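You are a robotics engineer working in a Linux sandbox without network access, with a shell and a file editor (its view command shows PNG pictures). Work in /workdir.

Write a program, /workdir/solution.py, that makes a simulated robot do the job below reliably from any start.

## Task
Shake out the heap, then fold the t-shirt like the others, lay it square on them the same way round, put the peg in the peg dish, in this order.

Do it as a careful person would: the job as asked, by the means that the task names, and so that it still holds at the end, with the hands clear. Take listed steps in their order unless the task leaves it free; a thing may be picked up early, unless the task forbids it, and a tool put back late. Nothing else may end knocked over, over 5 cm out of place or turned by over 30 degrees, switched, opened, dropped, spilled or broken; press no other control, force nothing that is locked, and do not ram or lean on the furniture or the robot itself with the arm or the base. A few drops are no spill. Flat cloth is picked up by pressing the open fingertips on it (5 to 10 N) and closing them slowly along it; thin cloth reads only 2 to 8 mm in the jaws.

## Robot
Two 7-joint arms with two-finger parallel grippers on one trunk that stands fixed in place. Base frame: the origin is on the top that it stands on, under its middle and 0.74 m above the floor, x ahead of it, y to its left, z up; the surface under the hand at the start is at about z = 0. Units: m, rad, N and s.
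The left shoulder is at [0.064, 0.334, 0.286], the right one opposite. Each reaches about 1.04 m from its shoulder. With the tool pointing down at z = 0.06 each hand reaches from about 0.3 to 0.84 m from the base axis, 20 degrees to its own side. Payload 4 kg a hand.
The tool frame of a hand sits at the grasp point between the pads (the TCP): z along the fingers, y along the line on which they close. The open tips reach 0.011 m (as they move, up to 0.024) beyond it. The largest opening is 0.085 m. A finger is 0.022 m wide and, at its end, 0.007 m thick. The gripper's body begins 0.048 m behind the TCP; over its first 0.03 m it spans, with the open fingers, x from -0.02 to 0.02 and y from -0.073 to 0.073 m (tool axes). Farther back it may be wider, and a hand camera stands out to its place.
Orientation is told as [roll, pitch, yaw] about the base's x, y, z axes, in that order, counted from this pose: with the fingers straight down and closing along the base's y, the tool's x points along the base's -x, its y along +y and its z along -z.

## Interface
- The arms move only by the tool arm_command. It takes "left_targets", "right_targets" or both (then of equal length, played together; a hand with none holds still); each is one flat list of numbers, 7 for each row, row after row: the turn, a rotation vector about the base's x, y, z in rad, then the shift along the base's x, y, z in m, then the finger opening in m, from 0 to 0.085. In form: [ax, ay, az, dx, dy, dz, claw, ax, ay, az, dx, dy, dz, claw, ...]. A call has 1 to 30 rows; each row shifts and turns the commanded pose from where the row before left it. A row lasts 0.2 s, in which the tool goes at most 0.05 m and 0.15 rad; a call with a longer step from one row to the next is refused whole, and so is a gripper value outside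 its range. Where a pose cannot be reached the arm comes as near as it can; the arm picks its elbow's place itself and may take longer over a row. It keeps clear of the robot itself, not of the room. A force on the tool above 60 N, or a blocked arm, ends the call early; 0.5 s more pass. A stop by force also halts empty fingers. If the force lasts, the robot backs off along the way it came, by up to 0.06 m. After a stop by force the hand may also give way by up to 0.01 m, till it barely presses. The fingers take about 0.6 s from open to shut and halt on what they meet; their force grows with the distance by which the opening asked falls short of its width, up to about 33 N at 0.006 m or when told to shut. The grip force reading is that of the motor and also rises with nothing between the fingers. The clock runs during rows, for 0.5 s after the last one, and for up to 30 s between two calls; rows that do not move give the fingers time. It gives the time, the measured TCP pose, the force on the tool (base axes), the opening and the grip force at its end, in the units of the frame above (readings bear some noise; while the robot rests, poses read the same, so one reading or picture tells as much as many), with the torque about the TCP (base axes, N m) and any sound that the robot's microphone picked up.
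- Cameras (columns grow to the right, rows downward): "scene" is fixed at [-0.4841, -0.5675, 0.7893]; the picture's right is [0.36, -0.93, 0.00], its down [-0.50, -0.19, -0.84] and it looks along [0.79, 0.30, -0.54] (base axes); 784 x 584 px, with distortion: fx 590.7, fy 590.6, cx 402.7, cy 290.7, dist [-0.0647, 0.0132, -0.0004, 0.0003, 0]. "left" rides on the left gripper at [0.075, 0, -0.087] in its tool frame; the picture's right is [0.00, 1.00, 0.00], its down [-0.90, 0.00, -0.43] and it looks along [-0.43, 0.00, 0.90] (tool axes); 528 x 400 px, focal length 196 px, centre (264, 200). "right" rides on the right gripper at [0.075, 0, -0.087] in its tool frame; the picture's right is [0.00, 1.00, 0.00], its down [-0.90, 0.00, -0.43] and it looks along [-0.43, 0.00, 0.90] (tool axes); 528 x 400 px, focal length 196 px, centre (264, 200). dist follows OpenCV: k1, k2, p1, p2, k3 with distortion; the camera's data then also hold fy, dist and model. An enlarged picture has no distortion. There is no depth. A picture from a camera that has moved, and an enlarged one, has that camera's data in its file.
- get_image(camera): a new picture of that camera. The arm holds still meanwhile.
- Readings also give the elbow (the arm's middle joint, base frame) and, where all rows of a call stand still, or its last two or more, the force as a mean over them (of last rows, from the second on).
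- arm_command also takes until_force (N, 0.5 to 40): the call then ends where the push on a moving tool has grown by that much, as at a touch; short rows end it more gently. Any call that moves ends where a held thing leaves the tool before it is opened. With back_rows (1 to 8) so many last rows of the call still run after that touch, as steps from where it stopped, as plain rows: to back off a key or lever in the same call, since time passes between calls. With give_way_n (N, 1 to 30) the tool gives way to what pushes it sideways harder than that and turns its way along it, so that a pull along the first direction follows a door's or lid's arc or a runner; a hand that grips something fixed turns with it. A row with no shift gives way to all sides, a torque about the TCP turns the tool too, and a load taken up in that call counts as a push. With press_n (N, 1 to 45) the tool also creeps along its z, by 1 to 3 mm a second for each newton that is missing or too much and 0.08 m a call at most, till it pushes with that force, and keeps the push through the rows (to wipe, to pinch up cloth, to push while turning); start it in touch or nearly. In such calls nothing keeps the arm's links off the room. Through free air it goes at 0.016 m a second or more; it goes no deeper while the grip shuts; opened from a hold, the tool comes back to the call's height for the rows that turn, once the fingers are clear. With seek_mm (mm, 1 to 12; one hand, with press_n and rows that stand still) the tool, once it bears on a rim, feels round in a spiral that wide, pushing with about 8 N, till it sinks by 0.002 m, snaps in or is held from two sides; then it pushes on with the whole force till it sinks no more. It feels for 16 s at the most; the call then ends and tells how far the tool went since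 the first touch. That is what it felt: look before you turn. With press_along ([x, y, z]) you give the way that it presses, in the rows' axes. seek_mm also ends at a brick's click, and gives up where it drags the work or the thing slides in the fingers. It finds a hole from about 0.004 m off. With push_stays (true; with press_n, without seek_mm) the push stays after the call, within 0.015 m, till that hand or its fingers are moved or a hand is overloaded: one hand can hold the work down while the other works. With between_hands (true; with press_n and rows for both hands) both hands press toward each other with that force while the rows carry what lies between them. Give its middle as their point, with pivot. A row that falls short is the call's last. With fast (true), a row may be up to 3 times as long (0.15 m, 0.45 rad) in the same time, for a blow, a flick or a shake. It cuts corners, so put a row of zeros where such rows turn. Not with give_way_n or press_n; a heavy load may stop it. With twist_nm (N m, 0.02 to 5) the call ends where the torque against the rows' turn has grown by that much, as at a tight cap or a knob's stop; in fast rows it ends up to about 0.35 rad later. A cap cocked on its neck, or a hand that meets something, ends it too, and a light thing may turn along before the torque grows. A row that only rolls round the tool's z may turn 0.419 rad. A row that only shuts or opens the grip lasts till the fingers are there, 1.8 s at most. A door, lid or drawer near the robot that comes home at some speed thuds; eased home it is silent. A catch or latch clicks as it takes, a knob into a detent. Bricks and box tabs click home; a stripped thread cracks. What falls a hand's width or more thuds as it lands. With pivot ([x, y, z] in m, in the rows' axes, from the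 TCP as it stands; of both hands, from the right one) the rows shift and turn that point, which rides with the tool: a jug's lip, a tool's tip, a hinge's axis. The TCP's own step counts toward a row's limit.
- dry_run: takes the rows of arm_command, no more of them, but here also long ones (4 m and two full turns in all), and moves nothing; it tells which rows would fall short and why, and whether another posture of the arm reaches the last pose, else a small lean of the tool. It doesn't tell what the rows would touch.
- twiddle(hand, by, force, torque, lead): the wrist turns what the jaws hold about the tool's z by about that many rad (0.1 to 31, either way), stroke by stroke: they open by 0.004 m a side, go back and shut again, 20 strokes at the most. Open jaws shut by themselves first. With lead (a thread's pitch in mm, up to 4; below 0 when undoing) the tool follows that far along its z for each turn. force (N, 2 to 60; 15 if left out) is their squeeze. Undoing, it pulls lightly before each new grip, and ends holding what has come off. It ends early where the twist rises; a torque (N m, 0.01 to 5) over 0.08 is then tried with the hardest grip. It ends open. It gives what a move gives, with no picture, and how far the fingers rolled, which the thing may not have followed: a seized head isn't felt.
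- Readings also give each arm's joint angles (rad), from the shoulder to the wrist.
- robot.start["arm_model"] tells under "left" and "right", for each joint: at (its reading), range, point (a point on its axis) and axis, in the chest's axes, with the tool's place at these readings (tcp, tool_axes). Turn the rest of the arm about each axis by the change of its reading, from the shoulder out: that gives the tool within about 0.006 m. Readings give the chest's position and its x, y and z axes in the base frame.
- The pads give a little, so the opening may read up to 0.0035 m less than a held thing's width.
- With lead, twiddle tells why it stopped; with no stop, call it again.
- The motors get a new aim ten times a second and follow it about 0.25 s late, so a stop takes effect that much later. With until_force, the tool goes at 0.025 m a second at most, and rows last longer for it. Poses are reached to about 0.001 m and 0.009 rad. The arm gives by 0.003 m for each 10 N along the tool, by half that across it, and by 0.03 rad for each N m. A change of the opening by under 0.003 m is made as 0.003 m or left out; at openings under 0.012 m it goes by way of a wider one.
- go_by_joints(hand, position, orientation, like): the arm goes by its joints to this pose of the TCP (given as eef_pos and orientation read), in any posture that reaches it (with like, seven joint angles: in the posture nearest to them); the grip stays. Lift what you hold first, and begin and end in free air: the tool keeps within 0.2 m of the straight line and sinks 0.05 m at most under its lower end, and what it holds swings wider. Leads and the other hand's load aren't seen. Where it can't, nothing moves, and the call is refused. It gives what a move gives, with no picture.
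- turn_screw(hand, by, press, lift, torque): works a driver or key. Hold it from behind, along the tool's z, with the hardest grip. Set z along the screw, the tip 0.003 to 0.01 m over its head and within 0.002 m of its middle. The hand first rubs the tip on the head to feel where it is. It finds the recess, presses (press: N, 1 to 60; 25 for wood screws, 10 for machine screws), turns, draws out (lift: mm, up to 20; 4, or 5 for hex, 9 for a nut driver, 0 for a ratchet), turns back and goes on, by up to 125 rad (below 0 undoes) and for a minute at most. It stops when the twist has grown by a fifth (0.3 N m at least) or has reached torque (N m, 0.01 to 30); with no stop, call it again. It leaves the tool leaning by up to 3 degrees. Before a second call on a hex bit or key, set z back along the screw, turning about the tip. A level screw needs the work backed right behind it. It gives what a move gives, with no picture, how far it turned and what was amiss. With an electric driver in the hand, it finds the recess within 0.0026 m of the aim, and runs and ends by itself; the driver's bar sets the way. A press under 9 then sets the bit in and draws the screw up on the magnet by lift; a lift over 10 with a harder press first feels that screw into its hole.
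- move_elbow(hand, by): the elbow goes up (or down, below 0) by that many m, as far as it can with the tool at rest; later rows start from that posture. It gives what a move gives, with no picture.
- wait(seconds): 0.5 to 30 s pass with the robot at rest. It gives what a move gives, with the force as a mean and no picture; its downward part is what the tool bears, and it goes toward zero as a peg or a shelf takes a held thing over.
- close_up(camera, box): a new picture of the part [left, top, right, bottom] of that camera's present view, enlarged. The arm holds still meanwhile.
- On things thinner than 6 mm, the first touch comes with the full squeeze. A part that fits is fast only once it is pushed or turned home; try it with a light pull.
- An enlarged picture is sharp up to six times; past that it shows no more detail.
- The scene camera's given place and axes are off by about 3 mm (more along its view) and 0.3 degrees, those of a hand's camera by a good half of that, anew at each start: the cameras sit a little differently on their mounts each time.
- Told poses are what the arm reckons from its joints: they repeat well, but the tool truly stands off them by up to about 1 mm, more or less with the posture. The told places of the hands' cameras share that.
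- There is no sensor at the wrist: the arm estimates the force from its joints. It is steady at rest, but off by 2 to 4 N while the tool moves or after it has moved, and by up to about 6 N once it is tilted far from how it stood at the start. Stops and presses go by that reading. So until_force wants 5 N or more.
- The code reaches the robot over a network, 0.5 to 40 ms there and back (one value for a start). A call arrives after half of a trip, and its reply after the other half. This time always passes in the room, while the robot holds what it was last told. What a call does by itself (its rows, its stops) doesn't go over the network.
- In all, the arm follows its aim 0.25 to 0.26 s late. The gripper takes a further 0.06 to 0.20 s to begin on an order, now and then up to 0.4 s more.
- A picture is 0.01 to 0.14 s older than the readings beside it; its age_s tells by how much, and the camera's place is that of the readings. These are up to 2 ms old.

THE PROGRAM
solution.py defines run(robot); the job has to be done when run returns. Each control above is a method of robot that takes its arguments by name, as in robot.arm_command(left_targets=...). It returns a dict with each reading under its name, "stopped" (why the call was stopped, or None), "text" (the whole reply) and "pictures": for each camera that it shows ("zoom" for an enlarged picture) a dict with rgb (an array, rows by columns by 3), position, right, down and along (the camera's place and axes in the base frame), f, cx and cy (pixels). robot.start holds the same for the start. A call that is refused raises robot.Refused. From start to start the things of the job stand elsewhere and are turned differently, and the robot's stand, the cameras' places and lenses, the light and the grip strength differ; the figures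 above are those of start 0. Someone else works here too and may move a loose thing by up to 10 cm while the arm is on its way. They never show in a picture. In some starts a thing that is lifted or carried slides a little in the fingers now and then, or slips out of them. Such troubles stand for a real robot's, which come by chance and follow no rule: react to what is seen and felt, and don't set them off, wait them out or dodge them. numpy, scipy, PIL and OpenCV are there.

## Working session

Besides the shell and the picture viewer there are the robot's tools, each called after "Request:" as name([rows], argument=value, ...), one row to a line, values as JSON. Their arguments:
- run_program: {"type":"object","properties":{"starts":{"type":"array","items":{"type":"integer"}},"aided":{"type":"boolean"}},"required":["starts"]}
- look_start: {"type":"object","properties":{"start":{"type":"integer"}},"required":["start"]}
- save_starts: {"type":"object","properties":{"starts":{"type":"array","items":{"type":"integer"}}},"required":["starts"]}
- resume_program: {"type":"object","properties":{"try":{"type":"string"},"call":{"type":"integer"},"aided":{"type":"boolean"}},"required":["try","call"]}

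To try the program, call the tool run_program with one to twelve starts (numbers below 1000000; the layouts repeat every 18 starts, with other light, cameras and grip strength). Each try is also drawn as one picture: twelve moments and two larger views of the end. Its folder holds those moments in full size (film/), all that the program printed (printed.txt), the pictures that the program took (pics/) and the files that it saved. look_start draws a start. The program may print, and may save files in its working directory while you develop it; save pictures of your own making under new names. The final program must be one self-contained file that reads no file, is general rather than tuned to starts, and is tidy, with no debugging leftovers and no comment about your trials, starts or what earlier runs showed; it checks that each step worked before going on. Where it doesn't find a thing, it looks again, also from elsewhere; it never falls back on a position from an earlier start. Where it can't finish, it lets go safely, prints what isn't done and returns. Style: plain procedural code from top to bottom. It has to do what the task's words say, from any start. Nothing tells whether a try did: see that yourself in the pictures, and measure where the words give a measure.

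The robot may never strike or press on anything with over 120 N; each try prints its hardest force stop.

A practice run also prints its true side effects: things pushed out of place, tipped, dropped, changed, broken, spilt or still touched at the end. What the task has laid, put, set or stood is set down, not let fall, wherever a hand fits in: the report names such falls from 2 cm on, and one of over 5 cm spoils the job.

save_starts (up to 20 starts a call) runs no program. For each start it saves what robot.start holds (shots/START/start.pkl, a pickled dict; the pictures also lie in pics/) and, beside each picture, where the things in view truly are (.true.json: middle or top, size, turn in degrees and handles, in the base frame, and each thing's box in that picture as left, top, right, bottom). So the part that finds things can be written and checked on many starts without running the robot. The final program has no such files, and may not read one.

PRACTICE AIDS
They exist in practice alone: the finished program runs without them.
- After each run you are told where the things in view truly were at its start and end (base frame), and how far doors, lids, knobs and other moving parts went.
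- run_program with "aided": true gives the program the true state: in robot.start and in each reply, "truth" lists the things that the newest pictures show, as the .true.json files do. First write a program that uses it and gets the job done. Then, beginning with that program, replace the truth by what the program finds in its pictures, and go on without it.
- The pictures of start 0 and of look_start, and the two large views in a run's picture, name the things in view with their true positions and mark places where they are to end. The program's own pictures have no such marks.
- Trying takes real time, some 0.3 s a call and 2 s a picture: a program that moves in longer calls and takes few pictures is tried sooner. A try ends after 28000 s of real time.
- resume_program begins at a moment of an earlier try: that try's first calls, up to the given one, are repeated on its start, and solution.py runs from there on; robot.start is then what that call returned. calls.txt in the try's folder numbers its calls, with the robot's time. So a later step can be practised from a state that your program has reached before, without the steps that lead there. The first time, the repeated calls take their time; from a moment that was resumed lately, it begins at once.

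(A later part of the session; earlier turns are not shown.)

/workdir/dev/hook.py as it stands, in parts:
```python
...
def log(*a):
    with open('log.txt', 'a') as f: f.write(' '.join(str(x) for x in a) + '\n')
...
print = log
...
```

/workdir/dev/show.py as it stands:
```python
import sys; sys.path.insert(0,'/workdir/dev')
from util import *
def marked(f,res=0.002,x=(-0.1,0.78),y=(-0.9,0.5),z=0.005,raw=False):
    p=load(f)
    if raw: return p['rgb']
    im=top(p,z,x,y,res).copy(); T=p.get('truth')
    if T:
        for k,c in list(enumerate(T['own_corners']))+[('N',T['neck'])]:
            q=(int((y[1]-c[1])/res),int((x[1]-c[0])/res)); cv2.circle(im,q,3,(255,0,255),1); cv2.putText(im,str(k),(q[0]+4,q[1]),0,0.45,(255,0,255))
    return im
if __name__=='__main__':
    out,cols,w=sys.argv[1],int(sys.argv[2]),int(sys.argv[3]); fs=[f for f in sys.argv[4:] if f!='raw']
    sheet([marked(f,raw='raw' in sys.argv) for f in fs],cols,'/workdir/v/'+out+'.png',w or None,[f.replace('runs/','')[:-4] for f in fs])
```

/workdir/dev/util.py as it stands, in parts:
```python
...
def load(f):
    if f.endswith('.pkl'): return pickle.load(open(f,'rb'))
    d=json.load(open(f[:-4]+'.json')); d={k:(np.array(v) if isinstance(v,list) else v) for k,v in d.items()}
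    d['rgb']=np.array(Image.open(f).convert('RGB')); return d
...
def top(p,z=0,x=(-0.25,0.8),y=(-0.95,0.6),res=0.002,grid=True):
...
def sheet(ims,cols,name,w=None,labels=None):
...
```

Request:
run_program(starts=[36,38,39,40,43,44,45,46,47,48,49,50], aided=true)

```text
start 36: the program ran to its end; ended at 261 s after 87 calls; force stops 0; side effects: none; picture: runs/026_start36/film.png
truly, at the start (base frame, m): blue work t-shirt middle [0.169, -0.135, 0.041], its own corners (two of the hem, then the upper outer ends) [[0.074, -0.147, 0.009], [0.177, -0.113, 0.001], [0.082, -0.242, 0.008], [0.095, -0.071, 0.001]], the middle of its top edge [0.275, -0.169, 0.004], 12% lying open; peg middle [0.498, -0.551, 0.009], turned 123.0 degrees; peg dish top [0.485, -0.714, 0.004], turned -112.0 degrees; laundry tote middle [0.517, 0.355, 0.423], turned -95.0 degrees; peg dish middle [0.485, -0.714, 0.015], turned -112.0 degrees; folded work t-shirt middle [0.164, -0.662, 0.033], turned -92.0 degrees; folded work t-shirt middle [0.178, -0.662, 0.013], turned -93.0 degrees; shirt tray middle [0.169, -0.661, 0.013], turned -92.0 degrees
truly, at the end (base frame, m): blue work t-shirt middle [0.485, -0.069, 0.008], its own corners (two of the hem, then the upper outer ends) [[0.305, -0.216, 0.004], [0.625, -0.432, 0.001], [0.27, -0.179, 0.001], [0.539, 0.274, 0.001]], the middle of its top edge [0.397, 0.169, 0.003], 55% lying open; peg middle [0.498, -0.551, 0.009], turned 123.0 degrees; peg dish top [0.485, -0.714, 0.004], turned -112.0 degrees; laundry tote middle [0.517, 0.355, 0.423], turned -95.0 degrees

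start 38: the program ran to its end; ended at 245 s after 79 calls; force stops 0; side effects: none; picture: runs/026_start38/film.png
truly, at the start (base frame, m): blue work t-shirt middle [0.169, -0.085, 0.041], its own corners (two of the hem, then the upper outer ends) [[0.074, -0.097, 0.009], [0.177, -0.063, 0.001], [0.082, -0.192, 0.008], [0.095, -0.021, 0.001]], the middle of its top edge [0.275, -0.119, 0.004], 12% lying open; peg middle [0.52, -0.538, 0.009], turned 91.0 degrees; peg dish top [0.479, -0.676, 0.004], turned -89.0 degrees; peg dish middle [0.479, -0.676, 0.015], turned -89.0 degrees; folded work t-shirt middle [0.174, -0.626, 0.033], turned -86.0 degrees; folded work t-shirt middle [0.187, -0.618, 0.013], turned -88.0 degrees; shirt tray middle [0.179, -0.623, 0.013], turned -87.0 degrees
truly, at the end (base frame, m): blue work t-shirt middle [0.443, -0.041, 0.01], its own corners (two of the hem, then the upper outer ends) [[0.542, -0.375, 0.002], [0.333, -0.166, 0.033], [0.631, 0.321, 0.026], [0.31, -0.196, 0.001]], the middle of its top edge [0.323, 0.145, 0.006], 55% lying open; peg middle [0.52, -0.538, 0.009], turned 91.0 degrees; peg dish top [0.479, -0.676, 0.004], turned -89.0 degrees; laundry tote middle [0.527, 0.397, 0.423], turned -90.0 degrees

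start 39: the program ran to its end; ended at 204 s after 101 calls; force stops 0; side effects: none; picture: runs/026_start39/film.png
truly, at the start (base frame, m): blue work t-shirt middle [0.181, -0.165, 0.041], its own corners (two of the hem, then the upper outer ends) [[0.276, -0.153, 0.009], [0.173, -0.187, 0.001], [0.268, -0.058, 0.008], [0.256, -0.229, 0.001]], the middle of its top edge [0.076, -0.131, 0.004], 12% lying open; peg middle [0.474, -0.557, 0.009], turned 62.0 degrees; peg dish top [0.509, -0.672, 0.004], turned -106.0 degrees; peg dish middle [0.509, -0.672, 0.015], turned -106.0 degrees; laundry tote middle [0.51, 0.355, 0.423], turned -90.0 degrees; folded work t-shirt middle [0.185, -0.677, 0.033], turned -92.0 degrees; folded work t-shirt middle [0.2, -0.676, 0.013], turned -93.0 degrees; shirt tray middle [0.191, -0.675, 0.013], turned -92.0 degrees
truly, at the end (base frame, m): blue work t-shirt middle [0.487, -0.154, 0.006], its own corners (two of the hem, then the upper outer ends) [[0.63, 0.277, 0.009], [0.365, -0.107, 0.023], [0.565, -0.4, 0.033], [0.245, -0.045, 0.001]], the middle of its top edge [0.305, -0.343, 0.007], 59% lying open; peg middle [0.508, -0.676, 0.013], turned -15.0 degrees; peg dish top [0.509, -0.672, 0.004], turned -106.0 degrees; peg dish middle [0.509, -0.672, 0.015], turned -106.0 degrees; folded work t-shirt middle [0.185, -0.677, 0.033], turned -92.0 degrees; laundry tote middle [0.51, 0.355, 0.423], turned -90.0 degrees

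start 40: the program ran to its end; ended at 229 s after 79 calls; force stops 0; side effects: none; picture: runs/026_start40/film.png
truly, at the start (base frame, m): blue work t-shirt middle [0.169, -0.135, 0.041], its own corners (two of the hem, then the upper outer ends) [[0.074, -0.147, 0.009], [0.177, -0.113, 0.001], [0.082, -0.242, 0.008], [0.095, -0.071, 0.001]], the middle of its top edge [0.274, -0.169, 0.004], 12% lying open; peg middle [0.454, -0.552, 0.009], turned 110.0 degrees; peg dish top [0.487, -0.705, 0.004], turned -72.0 degrees; laundry tote middle [0.542, 0.35, 0.423], turned -90.0 degrees; peg dish middle [0.487, -0.705, 0.015], turned -72.0 degrees; folded work t-shirt middle [0.168, -0.662, 0.033], turned -87.0 degrees; folded work t-shirt middle [0.182, -0.656, 0.013], turned -89.0 degrees; shirt tray middle [0.174, -0.66, 0.013], turned -88.0 degrees
truly, at the end (base frame, m): blue work t-shirt middle [0.484, -0.143, 0.013], its own corners (two of the hem, then the upper outer ends) [[0.53, -0.454, 0.007], [0.29, -0.448, 0.002], [0.498, -0.247, 0.034], [0.374, 0.102, 0.001]], the middle of its top edge [0.584, 0.101, 0.031], 40% lying open; peg middle [0.454, -0.552, 0.009], turned 110.0 degrees; peg dish top [0.487, -0.705, 0.004], turned -72.0 degrees

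start 43: the program ran to its end; ended at 222 s after 73 calls; force stops 1, the hardest at 60 N; side effects: shirt tray was pushed out of place; shirt pile was pushed out of place; picture: runs/026_start43/film.png
truly, at the start (base frame, m): blue work t-shirt middle [0.169, -0.135, 0.041], its own corners (two of the hem, then the upper outer ends) [[0.074, -0.147, 0.009], [0.177, -0.113, 0.001], [0.082, -0.242, 0.008], [0.095, -0.071, 0.001]], the middle of its top edge [0.274, -0.169, 0.004], 12% lying open; peg middle [0.479, -0.597, 0.009], turned 57.0 degrees; peg dish top [0.473, -0.729, 0.004], turned -102.0 degrees; peg dish middle [0.473, -0.729, 0.015], turned -102.0 degrees; laundry tote middle [0.542, 0.351, 0.423], turned -86.0 degrees; folded work t-shirt middle [0.163, -0.654, 0.033], turned -92.0 degrees; folded work t-shirt middle [0.178, -0.653, 0.013], turned -93.0 degrees; shirt tray middle [0.169, -0.652, 0.013], turned -92.0 degrees
truly, at the end (base frame, m): blue work t-shirt middle [0.451, -0.133, 0.021], its own corners (two of the hem, then the upper outer ends) [[0.571, -0.533, 0.057], [0.23, -0.344, 0.029], [0.332, 0.156, 0.001], [0.269, -0.11, 0.001]], the middle of its top edge [0.548, 0.138, 0.006], 56% lying open; peg middle [0.48, -0.596, 0.009], turned 57.0 degrees; peg dish top [0.473, -0.729, 0.004], turned -102.0 degrees

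start 44: the program ran to its end; ended at 242 s after 77 calls; force stops 0; side effects: none; picture: runs/026_start44/film.png
truly, at the start (base frame, m): blue work t-shirt middle [0.181, -0.065, 0.041], its own corners (two of the hem, then the upper outer ends) [[0.276, -0.053, 0.009], [0.173, -0.087, 0.001], [0.268, 0.042, 0.008], [0.256, -0.129, 0.001]], the middle of its top edge [0.075, -0.031, 0.004], 12% lying open; peg middle [0.44, -0.496, 0.009], turned 38.0 degrees; peg dish top [0.493, -0.633, 0.004], turned -104.0 degrees; peg dish middle [0.493, -0.633, 0.015], turned -104.0 degrees; folded work t-shirt middle [0.173, -0.568, 0.033], turned -86.0 degrees
truly, at the end (base frame, m): blue work t-shirt middle [0.495, 0.021, 0.008], its own corners (two of the hem, then the upper outer ends) [[0.614, -0.383, 0.012], [0.308, -0.103, 0.013], [0.596, 0.386, 0.002], [0.266, -0.119, 0.001]], the middle of its top edge [0.404, 0.233, 0.002], 50% lying open; peg middle [0.431, -0.501, 0.007], turned 49.0 degrees; peg dish top [0.493, -0.633, 0.004], turned -104.0 degrees

start 45: the program ran to its end; ended at 228 s after 82 calls; force stops 0; side effects: none; picture: runs/026_start45/film.png
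truly, at the start (base frame, m): blue work t-shirt middle [0.081, -0.165, 0.041], its own corners (two of the hem, then the upper outer ends) [[0.176, -0.153, 0.009], [0.073, -0.187, 0.001], [0.168, -0.058, 0.008], [0.156, -0.229, 0.001]], the middle of its top edge [-0.025, -0.131, 0.004], 12% lying open; peg middle [0.39, -0.601, 0.009], turned -71.0 degrees; peg dish top [0.388, -0.71, 0.004], turned -15.0 degrees; peg dish middle [0.388, -0.71, 0.015], turned -15.0 degrees; laundry tote middle [0.403, 0.364, 0.423], turned -90.0 degrees
truly, at the end (base frame, m): blue work t-shirt middle [0.455, -0.111, 0.006], its own corners (two of the hem, then the upper outer ends) [[0.567, 0.26, 0.02], [0.298, 0.036, 0.02], [0.546, -0.452, 0.023], [0.181, -0.042, 0.003]], the middle of its top edge [0.33, -0.347, 0.006], 58% lying open; peg middle [0.39, -0.601, 0.009], turned -71.0 degrees; peg dish top [0.388, -0.71, 0.004], turned -15.0 degrees; laundry tote middle [0.403, 0.364, 0.423], turned -90.0 degrees

start 46: the program ran to its end; ended at 222 s after 80 calls; force stops 0; side effects: none; picture: runs/026_start46/film.png
truly, at the start (base frame, m): blue work t-shirt middle [0.081, -0.165, 0.041], its own corners (two of the hem, then the upper outer ends) [[0.176, -0.153, 0.009], [0.073, -0.187, 0.001], [0.168, -0.058, 0.008], [0.156, -0.229, 0.001]], the middle of its top edge [-0.025, -0.131, 0.004], 12% lying open; peg middle [0.393, -0.562, 0.009], turned 100.0 degrees; peg dish top [0.378, -0.672, 0.004], turned 91.0 degrees; peg dish middle [0.378, -0.672, 0.015], turned 91.0 degrees; laundry tote middle [0.423, 0.354, 0.423], turned -94.0 degrees
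truly, at the end (base frame, m): blue work t-shirt middle [0.44, -0.091, 0.008], its own corners (two of the hem, then the upper outer ends) [[0.194, -0.283, 0.002], [0.235, 0.072, 0.004], [0.58, 0.278, 0.014], [0.586, -0.394, 0.023]], the middle of its top edge [0.498, -0.063, 0.002], 62% lying open; peg middle [0.393, -0.562, 0.009], turned 100.0 degrees; peg dish top [0.378, -0.672, 0.004], turned 91.0 degrees; laundry tote middle [0.423, 0.354, 0.423], turned -94.0 degrees

start 47: the program ran to its end; ended at 239 s after 90 calls; force stops 2, the hardest at 75 N; side effects: none; picture: runs/026_start47/film.png
truly, at the start (base frame, m): blue work t-shirt middle [0.169, -0.135, 0.041], its own corners (two of the hem, then the upper outer ends) [[0.074, -0.147, 0.009], [0.177, -0.113, 0.001], [0.082, -0.242, 0.008], [0.095, -0.071, 0.001]], the middle of its top edge [0.275, -0.169, 0.004], 12% lying open; peg middle [0.468, -0.577, 0.009], turned 11.0 degrees; peg dish top [0.522, -0.739, 0.004], turned -97.0 degrees; peg dish middle [0.522, -0.739, 0.015], turned -97.0 degrees; folded work t-shirt middle [0.18, -0.652, 0.033], turned -89.0 degrees; folded work t-shirt middle [0.195, -0.649, 0.013], turned -91.0 degrees; shirt tray middle [0.185, -0.65, 0.013], turned -90.0 degrees; laundry tote middle [0.506, 0.349, 0.423], turned -89.0 degrees
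truly, at the end (base frame, m): blue work t-shirt middle [0.465, -0.11, 0.009], its own corners (two of the hem, then the upper outer ends) [[0.293, -0.177, 0.031], [0.596, -0.456, 0.008], [0.255, -0.249, 0.001], [0.621, 0.269, 0.022]], the middle of its top edge [0.319, 0.074, 0.002], 54% lying open; peg middle [0.468, -0.577, 0.009], turned 11.0 degrees; peg dish top [0.522, -0.739, 0.004], turned -97.0 degrees; laundry tote middle [0.506, 0.349, 0.423], turned -89.0 degrees

start 48: the program ran to its end; ended at 222 s after 76 calls; force stops 0; side effects: none; picture: runs/026_start48/film.png
truly, at the start (base frame, m): blue work t-shirt middle [0.081, -0.165, 0.041], its own corners (two of the hem, then the upper outer ends) [[0.176, -0.153, 0.009], [0.073, -0.187, 0.001], [0.168, -0.058, 0.008], [0.156, -0.229, 0.001]], the middle of its top edge [-0.025, -0.131, 0.004], 12% lying open; peg middle [0.38, -0.563, 0.009], turned -100.0 degrees; peg dish top [0.41, -0.684, 0.004], turned -106.0 degrees; laundry tote middle [0.415, 0.355, 0.423], turned -87.0 degrees; peg dish middle [0.41, -0.684, 0.015], turned -106.0 degrees
truly, at the end (base frame, m): blue work t-shirt middle [0.413, -0.101, 0.008], its own corners (two of the hem, then the upper outer ends) [[0.541, -0.467, 0.016], [0.27, -0.181, 0.019], [0.565, 0.284, 0.017], [0.229, -0.209, 0.001]], the middle of its top edge [0.266, 0.09, 0.002], 55% lying open; peg middle [0.38, -0.563, 0.009], turned -100.0 degrees; peg dish top [0.41, -0.684, 0.004], turned -106.0 degrees; laundry tote middle [0.415, 0.355, 0.423], turned -87.0 degrees

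start 49: the program ran to its end; ended at 241 s after 88 calls; force stops 1, the hardest at 61 N; side effects: none; picture: runs/026_start49/film.png
truly, at the start (base frame, m): blue work t-shirt middle [0.181, -0.115, 0.041], its own corners (two of the hem, then the upper outer ends) [[0.276, -0.103, 0.009], [0.173, -0.137, 0.001], [0.268, -0.008, 0.008], [0.256, -0.179, 0.001]], the middle of its top edge [0.075, -0.081, 0.004], 12% lying open; peg middle [0.498, -0.503, 0.009], turned -140.0 degrees; peg dish top [0.526, -0.667, 0.004], turned -92.0 degrees; folded work t-shirt middle [0.174, -0.602, 0.033], turned -87.0 degrees; folded work t-shirt middle [0.187, -0.596, 0.013], turned -89.0 degrees; shirt tray middle [0.179, -0.6, 0.013], turned -88.0 degrees; peg dish middle [0.526, -0.667, 0.015], turned -92.0 degrees
truly, at the end (base frame, m): blue work t-shirt middle [0.514, -0.109, 0.015], its own corners (two of the hem, then the upper outer ends) [[0.336, -0.413, 0.018], [0.57, -0.368, 0.006], [0.49, 0.129, 0.014], [0.381, -0.182, 0.008]], the middle of its top edge [0.553, 0.146, 0.009], 36% lying open; peg middle [0.502, -0.512, 0.009], turned -138.0 degrees; peg dish top [0.526, -0.667, 0.004], turned -92.0 degrees; laundry tote middle [0.51, 0.405, 0.423], turned -90.0 degrees

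start 50: the program ran to its end; ended at 156 s after 87 calls; force stops 0; side effects: none; picture: runs/026_start50/film.png
truly, at the start (base frame, m): blue work t-shirt middle [0.131, -0.165, 0.041], its own corners (two of the hem, then the upper outer ends) [[0.226, -0.153, 0.009], [0.123, -0.187, 0.001], [0.218, -0.058, 0.008], [0.206, -0.229, 0.001]], the middle of its top edge [0.025, -0.131, 0.004], 12% lying open; peg middle [0.371, -0.553, 0.009], turned 177.0 degrees; peg dish top [0.423, -0.708, 0.004], turned -90.0 degrees; peg dish middle [0.423, -0.708, 0.015], turned -90.0 degrees; folded work t-shirt middle [0.117, -0.65, 0.033], turned -88.0 degrees; folded work t-shirt middle [0.13, -0.645, 0.013], turned -90.0 degrees; shirt tray middle [0.122, -0.648, 0.013], turned -89.0 degrees; laundry tote middle [0.473, 0.355, 0.423], turned -92.0 degrees
truly, at the end (base frame, m): blue work t-shirt middle [0.514, -0.128, 0.007], its own corners (two of the hem, then the upper outer ends) [[0.638, 0.263, 0.002], [0.357, -0.102, 0.016], [0.541, -0.426, 0.01], [0.273, 0.014, 0.004]], the middle of its top edge [0.338, -0.282, 0.009], 51% lying open; peg middle [0.425, -0.709, 0.013], turned 179.0 degrees; peg dish top [0.423, -0.708, 0.004], turned -90.0 degrees; laundry tote middle [0.473, 0.355, 0.423], turned -92.0 degrees; peg dish middle [0.423, -0.708, 0.015], turned -90.0 degrees; folded work t-shirt middle [0.117, -0.65, 0.033], turned -88.0 degrees
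```

```bash
cd /workdir; cat > dev/story.py <<'EOF'
import sys,re,glob
for d in sorted(glob.glob('/workdir/runs/'+sys.argv[1]+'*')):
    out=[];last=None
    for l in open(d+'/log.txt'):
        m=re.match(r'#(\d+) \[(\d+)s t=([\d.]+).*?\] (\w+) (\S*)',l)
        if m:
            n,rt=m[1],m[2]
            if m[4]=='close_up': out.append(f'[{n}]'); last=None
            elif m[4]=='arm_command':
                w=[x for x in m[5].split('>') if x not in('stack_shirt','advance','look','overview','call','')]
                k=(w[1] if w[0]=='draw_out' and len(w)>1 else w[0]) if w else None
                if k=='take_lowest_tip' and len(w)>2 and 'pinch' in w: k='tip'
                elif k in('take_lowest_tip','let_go'): last=None; k=None
                if k and k!=last: out.append(k)
                last=k; t=m[3]
        elif re.match('SETBACK|EXC|STACKED|NOT SQ|PEG DONE',l): out.append('<'+l.strip()[:110].replace('SETBACK ','')+'>')
    print(d[-11:],f't={t} real={rt}',' '.join(out))
EOF
python dev/story.py 026
```

```text
026_start36 t=261.2 real=3967 begin [4] take_heap tip tip lay_out [24] lay_open [32] pinch tip lay_out [45] lay_open [53] pinch tip lay_out [66] lay_open [74] pinch tip lay_out [87]
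026_start38 t=245.2 real=3968 begin [4] take_heap tip tip lay_out [24] lay_open [32] pinch tip lay_out [45] pinch tip lay_out [58] lay_open [66] pinch tip lay_out [79]
026_start39 t=204.0 real=2386 begin [4] take_heap tip tip lay_out [24] pinch tip lay_out [37] pinch <a hand fell short> put_down [42] pinch <a hand fell short> put_down [47] pinch <the right hand has no cloth> put_down [53] pinch <a hand fell short> put_down [58] pinch <a hand fell short> put_down [63] pinch <a hand fell short> put_down [68] pinch <a hand fell short> put_down [73] pinch <a hand fell short> put_down [78] pinch <a hand fell short> put_down [83] pinch <a hand fell short> put_down put_peg_away <the peg is not in the jaws> <PEG DONE>
026_start40 t=229.3 real=3900 begin [4] take_heap tip tip lay_out [24] lay_open [32] pinch tip lay_out [45] pinch tip lay_out [58] pinch tip lay_out [71] lay_open [79]
026_start43 t=222.3 real=3746 begin [4] take_heap tip tip lay_out [24] lay_open [32] pinch <the right hand has no cloth> put_down [39] pinch tip lay_out [52] lay_open [60] pinch tip lay_out <stopped in row 14 (right hand): the force on the tool passed its limit at 60 N (the readings are from > put_down [73]
026_start44 t=241.5 real=4033 begin [4] take_heap tip tip lay_out [24] pinch tip lay_out [37] lay_open [45] pinch tip lay_out [58] pinch tip tip lay_out [77]
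026_start45 t=226.6 real=3703 begin [5] take_heap tip tip lay_out [26] pinch tip lay_out [40] pinch tip lay_out [54] pinch tip lay_out [68] pinch tip lay_out [82]
026_start46 t=219.9 real=3697 begin [4] take_heap tip tip lay_out [24] pinch tip lay_out <stopped in row 10 (right hand): the held thing left the tool; the commanded pose is now the measured o> put_down [38] pinch tip lay_out [51] pinch tip lay_out [66] pinch tip lay_out [80]
026_start47 t=239.0 real=3661 begin [4] take_heap tip tip lay_out [24] lay_open [32] pinch tip lay_out [45] lay_open [53] pinch <stopped in row 3 (left hand): the force on the tool passed its limit at 71 N (the readings are from af> put_down [58] pinch <stopped in row 4 (left hand): the force on the tool passed its limit at 75 N (the readings are from af> put_down [63] pinch tip lay_out [77] pinch tip lay_out [90]
026_start48 t=219.4 real=3483 begin [5] take_heap tip tip lay_out [26] pinch tip lay_out [39] lay_open [48] pinch tip lay_out [62] pinch tip lay_out [76]
026_start49 t=241.2 real=3925 begin [4] take_heap tip tip lay_out [24] pinch tip lay_out [37] lay_open [45] pinch tip lay_out [58] lay_open [66] pinch tip lay_out [80] lay_open [88]
026_start50 t=155.5 real=2029 begin [5] take_heap tip tip lay_out [26] pinch tip lay_out [40] <the left arm has no clear way> put_down [44] <the left arm has no clear way> put_down [48] <the left arm has no clear way> put_down [52] <the left arm has no clear way> put_down [56] <the left arm has no clear way> put_down [60] <the left arm has no clear way> put_down [64] <the left arm has no clear way> put_down [68] <the left arm has no clear way> put_down [72] <the left arm has no clear way> put_down [76] <the left arm has no clear way> put_down put_peg_away <PEG DONE>
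```

```bash
cd /workdir; cat > dev/looks.py <<'EOF'
import sys; sys.path.insert(0,'/workdir/dev')
from show import *
rows=[]
for d in [d for a in sys.argv[2:] for d in sorted(glob.glob('/workdir/runs/'+a))]:
    fs=sorted(glob.glob(d+'/p*look_rightz.pkl'))[1:]
    ims=[]
    for f in fs:
        p=load(f); w,e=p['corner']; x=(w-0.66,w); y=(e-1.02,e); res=0.0034
        im=top(p,0.005,x,y,res,grid=False)[:194,:299].copy(); T=p.get('truth')
        if T:
            for k,c in zip('HHSSN',list(T['own_corners'])+[T['neck']]):
                q=(int((y[1]-c[1])/res),int((x[1]-c[0])/res)); cv2.putText(im,k,(q[0]-3,q[1]+3),0,0.35,(255,60,255))
        cv2.putText(im,d.split('start')[1]+' #'+f.split('/p')[-1][:3],(2,188),0,0.45,(255,255,0)); ims.append(im)
    rows+=ims+[np.zeros((194,299,3),'u1')]*(-len(ims)%5)
sheet(rows,5,'/workdir/v/'+sys.argv[1]+'.png')
EOF
python dev/looks.py a "026_start3*" "026_start4[034]"; python dev/looks.py b "026_start4[5-9]" "026_start50"
```

```text
(no output)
```

View /workdir/v/a.png

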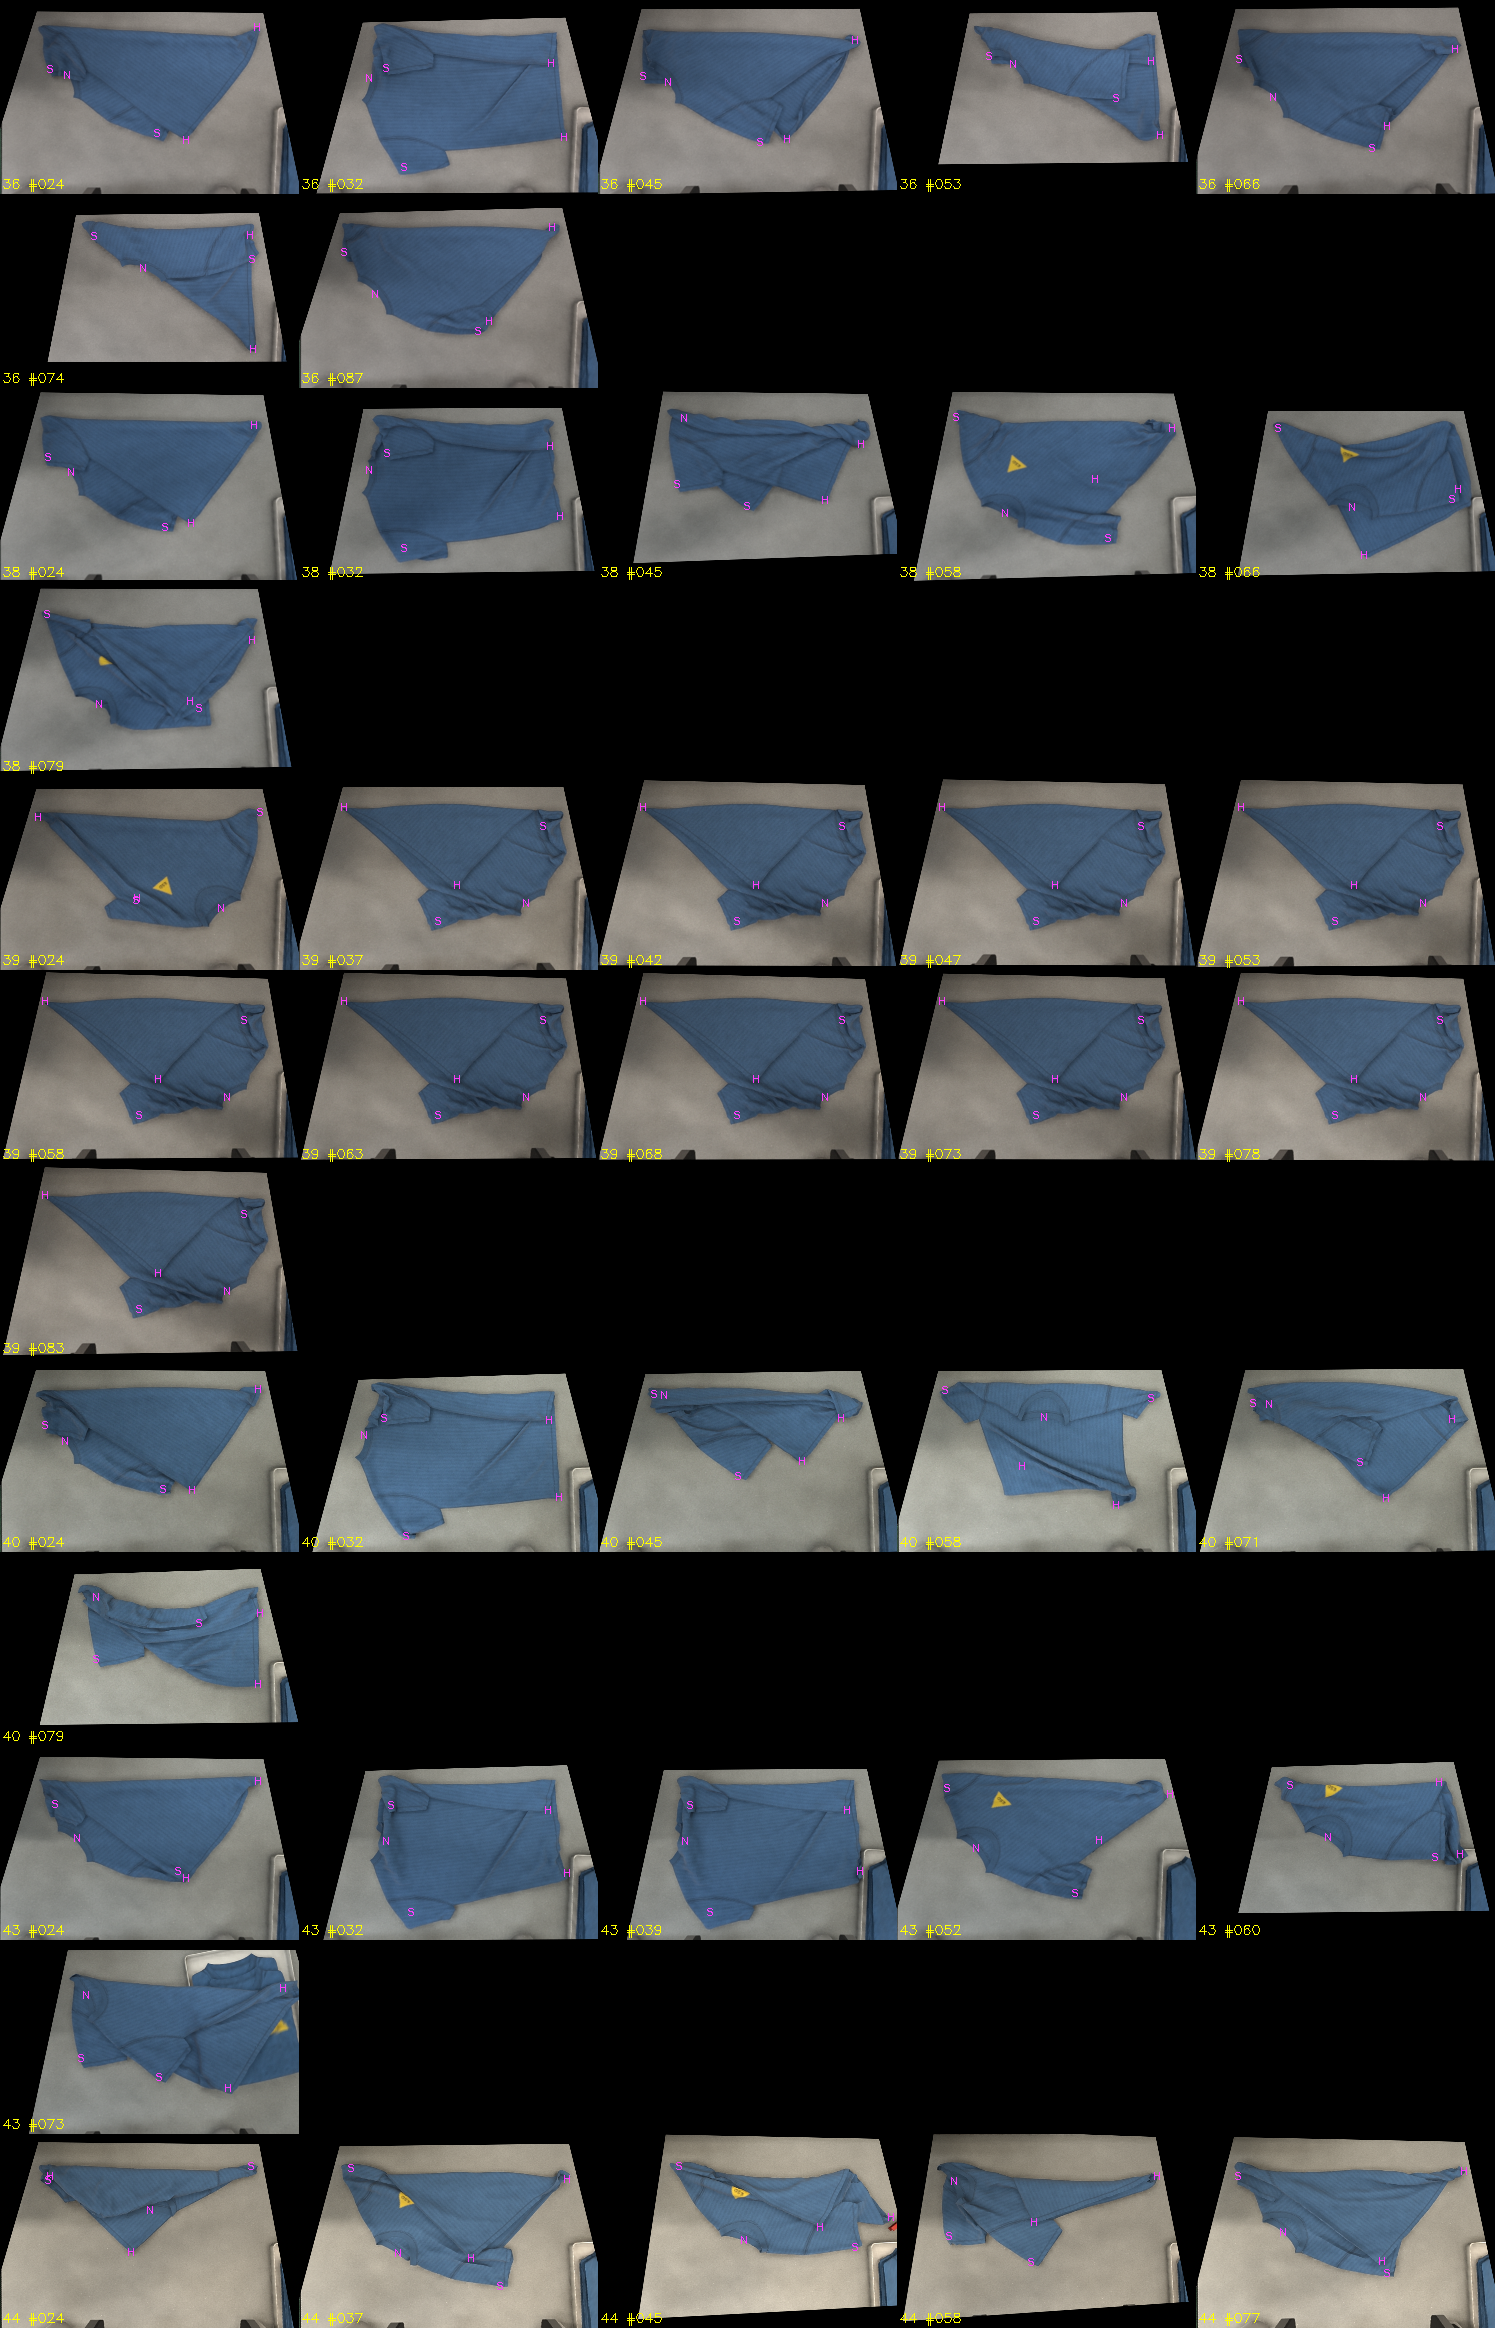

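View /workdir/v/b.png

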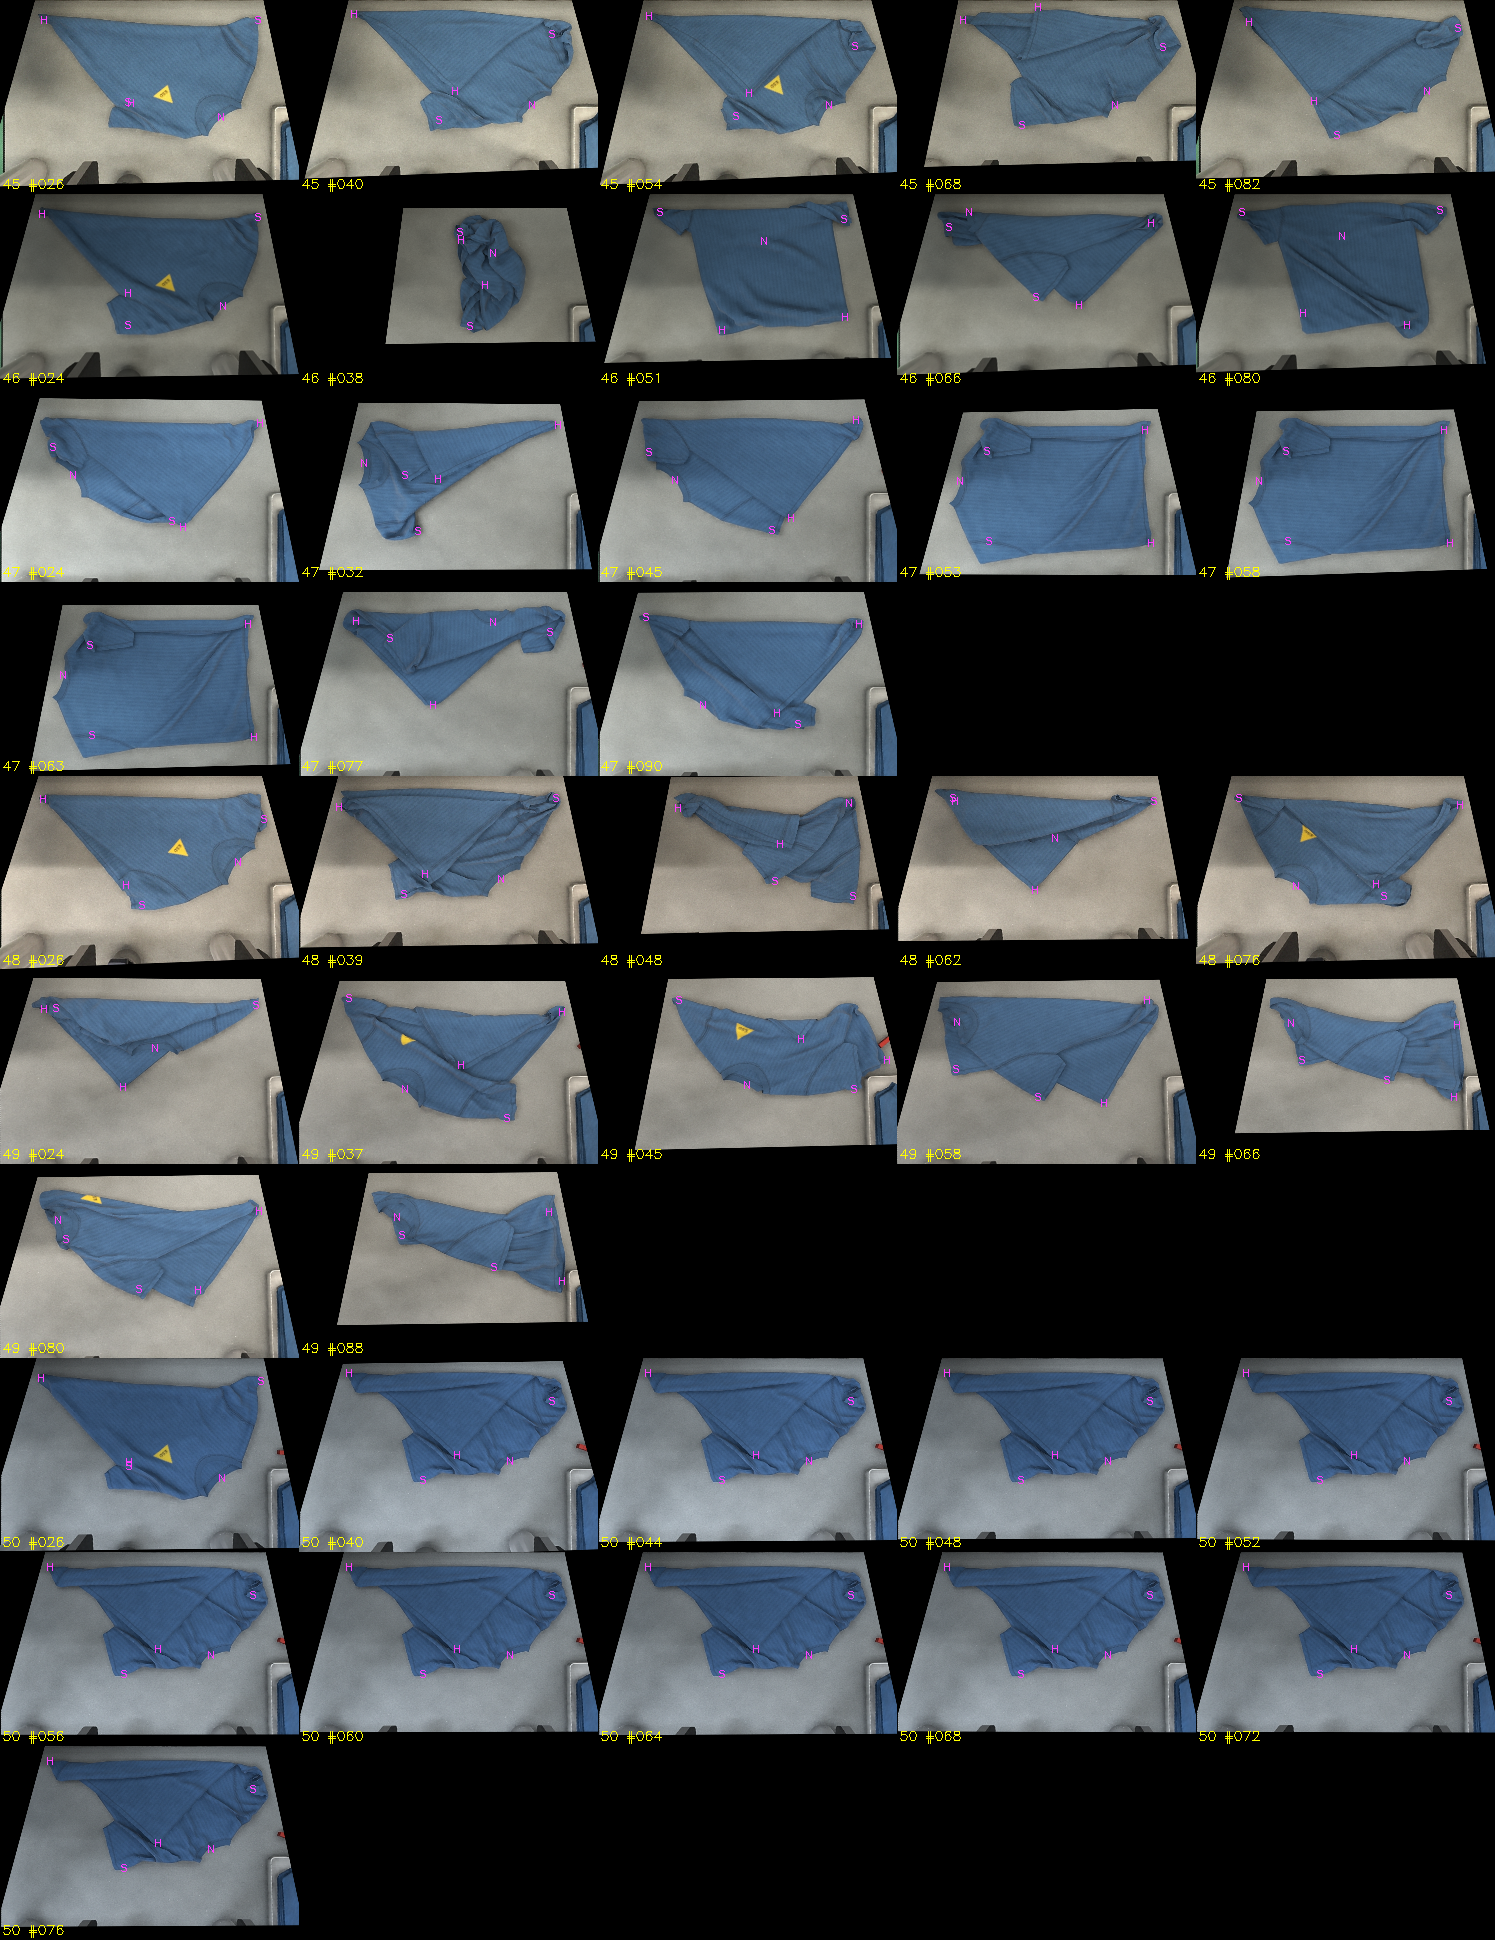

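```bash
cd /workdir; ls; wc -l src/*.py dev/*.py; nproc; free -g
```

```text
dev
mk.sh
pics
runs
shots
solution.py
src
src_v1
src_v2
src_v3
start0
v
   292 src/a_motion.py
   278 src/b_vision.py
   221 src/c_unfold.py
    96 src/d_fold.py
   170 src/f_job.py
   113 dev/base.py
    29 dev/chain.py
    18 dev/e1.py
    22 dev/e2.py
    46 dev/e3.py
    25 dev/e4.py
    25 dev/e5.py
    29 dev/e6.py
    43 dev/hook.py
    51 dev/kin.py
    15 dev/looks.py
    17 dev/m1.py
    26 dev/m2.py
    29 dev/m3.py
    25 dev/m4.py
    23 dev/m5.py
    22 dev/m6.py
    21 dev/m7.py
    24 dev/main1.py
    15 dev/main2.py
    23 dev/main3.py
    42 dev/mock.py
    16 dev/opt.py
    13 dev/show.py
     6 dev/snaps.py
    17 dev/story.py
     6 dev/t1.py
    36 dev/t2.py
    19 dev/t3.py
    13 dev/t4.py
    18 dev/t5.py
    21 dev/t6.py
    17 dev/t7.py
    11 dev/t8.py
    44 dev/util.py
    13 dev/x1.py
    21 dev/x2.py
  2011 total
2
               total        used        free      shared  buff/cache   available
Mem:               3           0           3           0           0           3
Swap:              0           0           0
```

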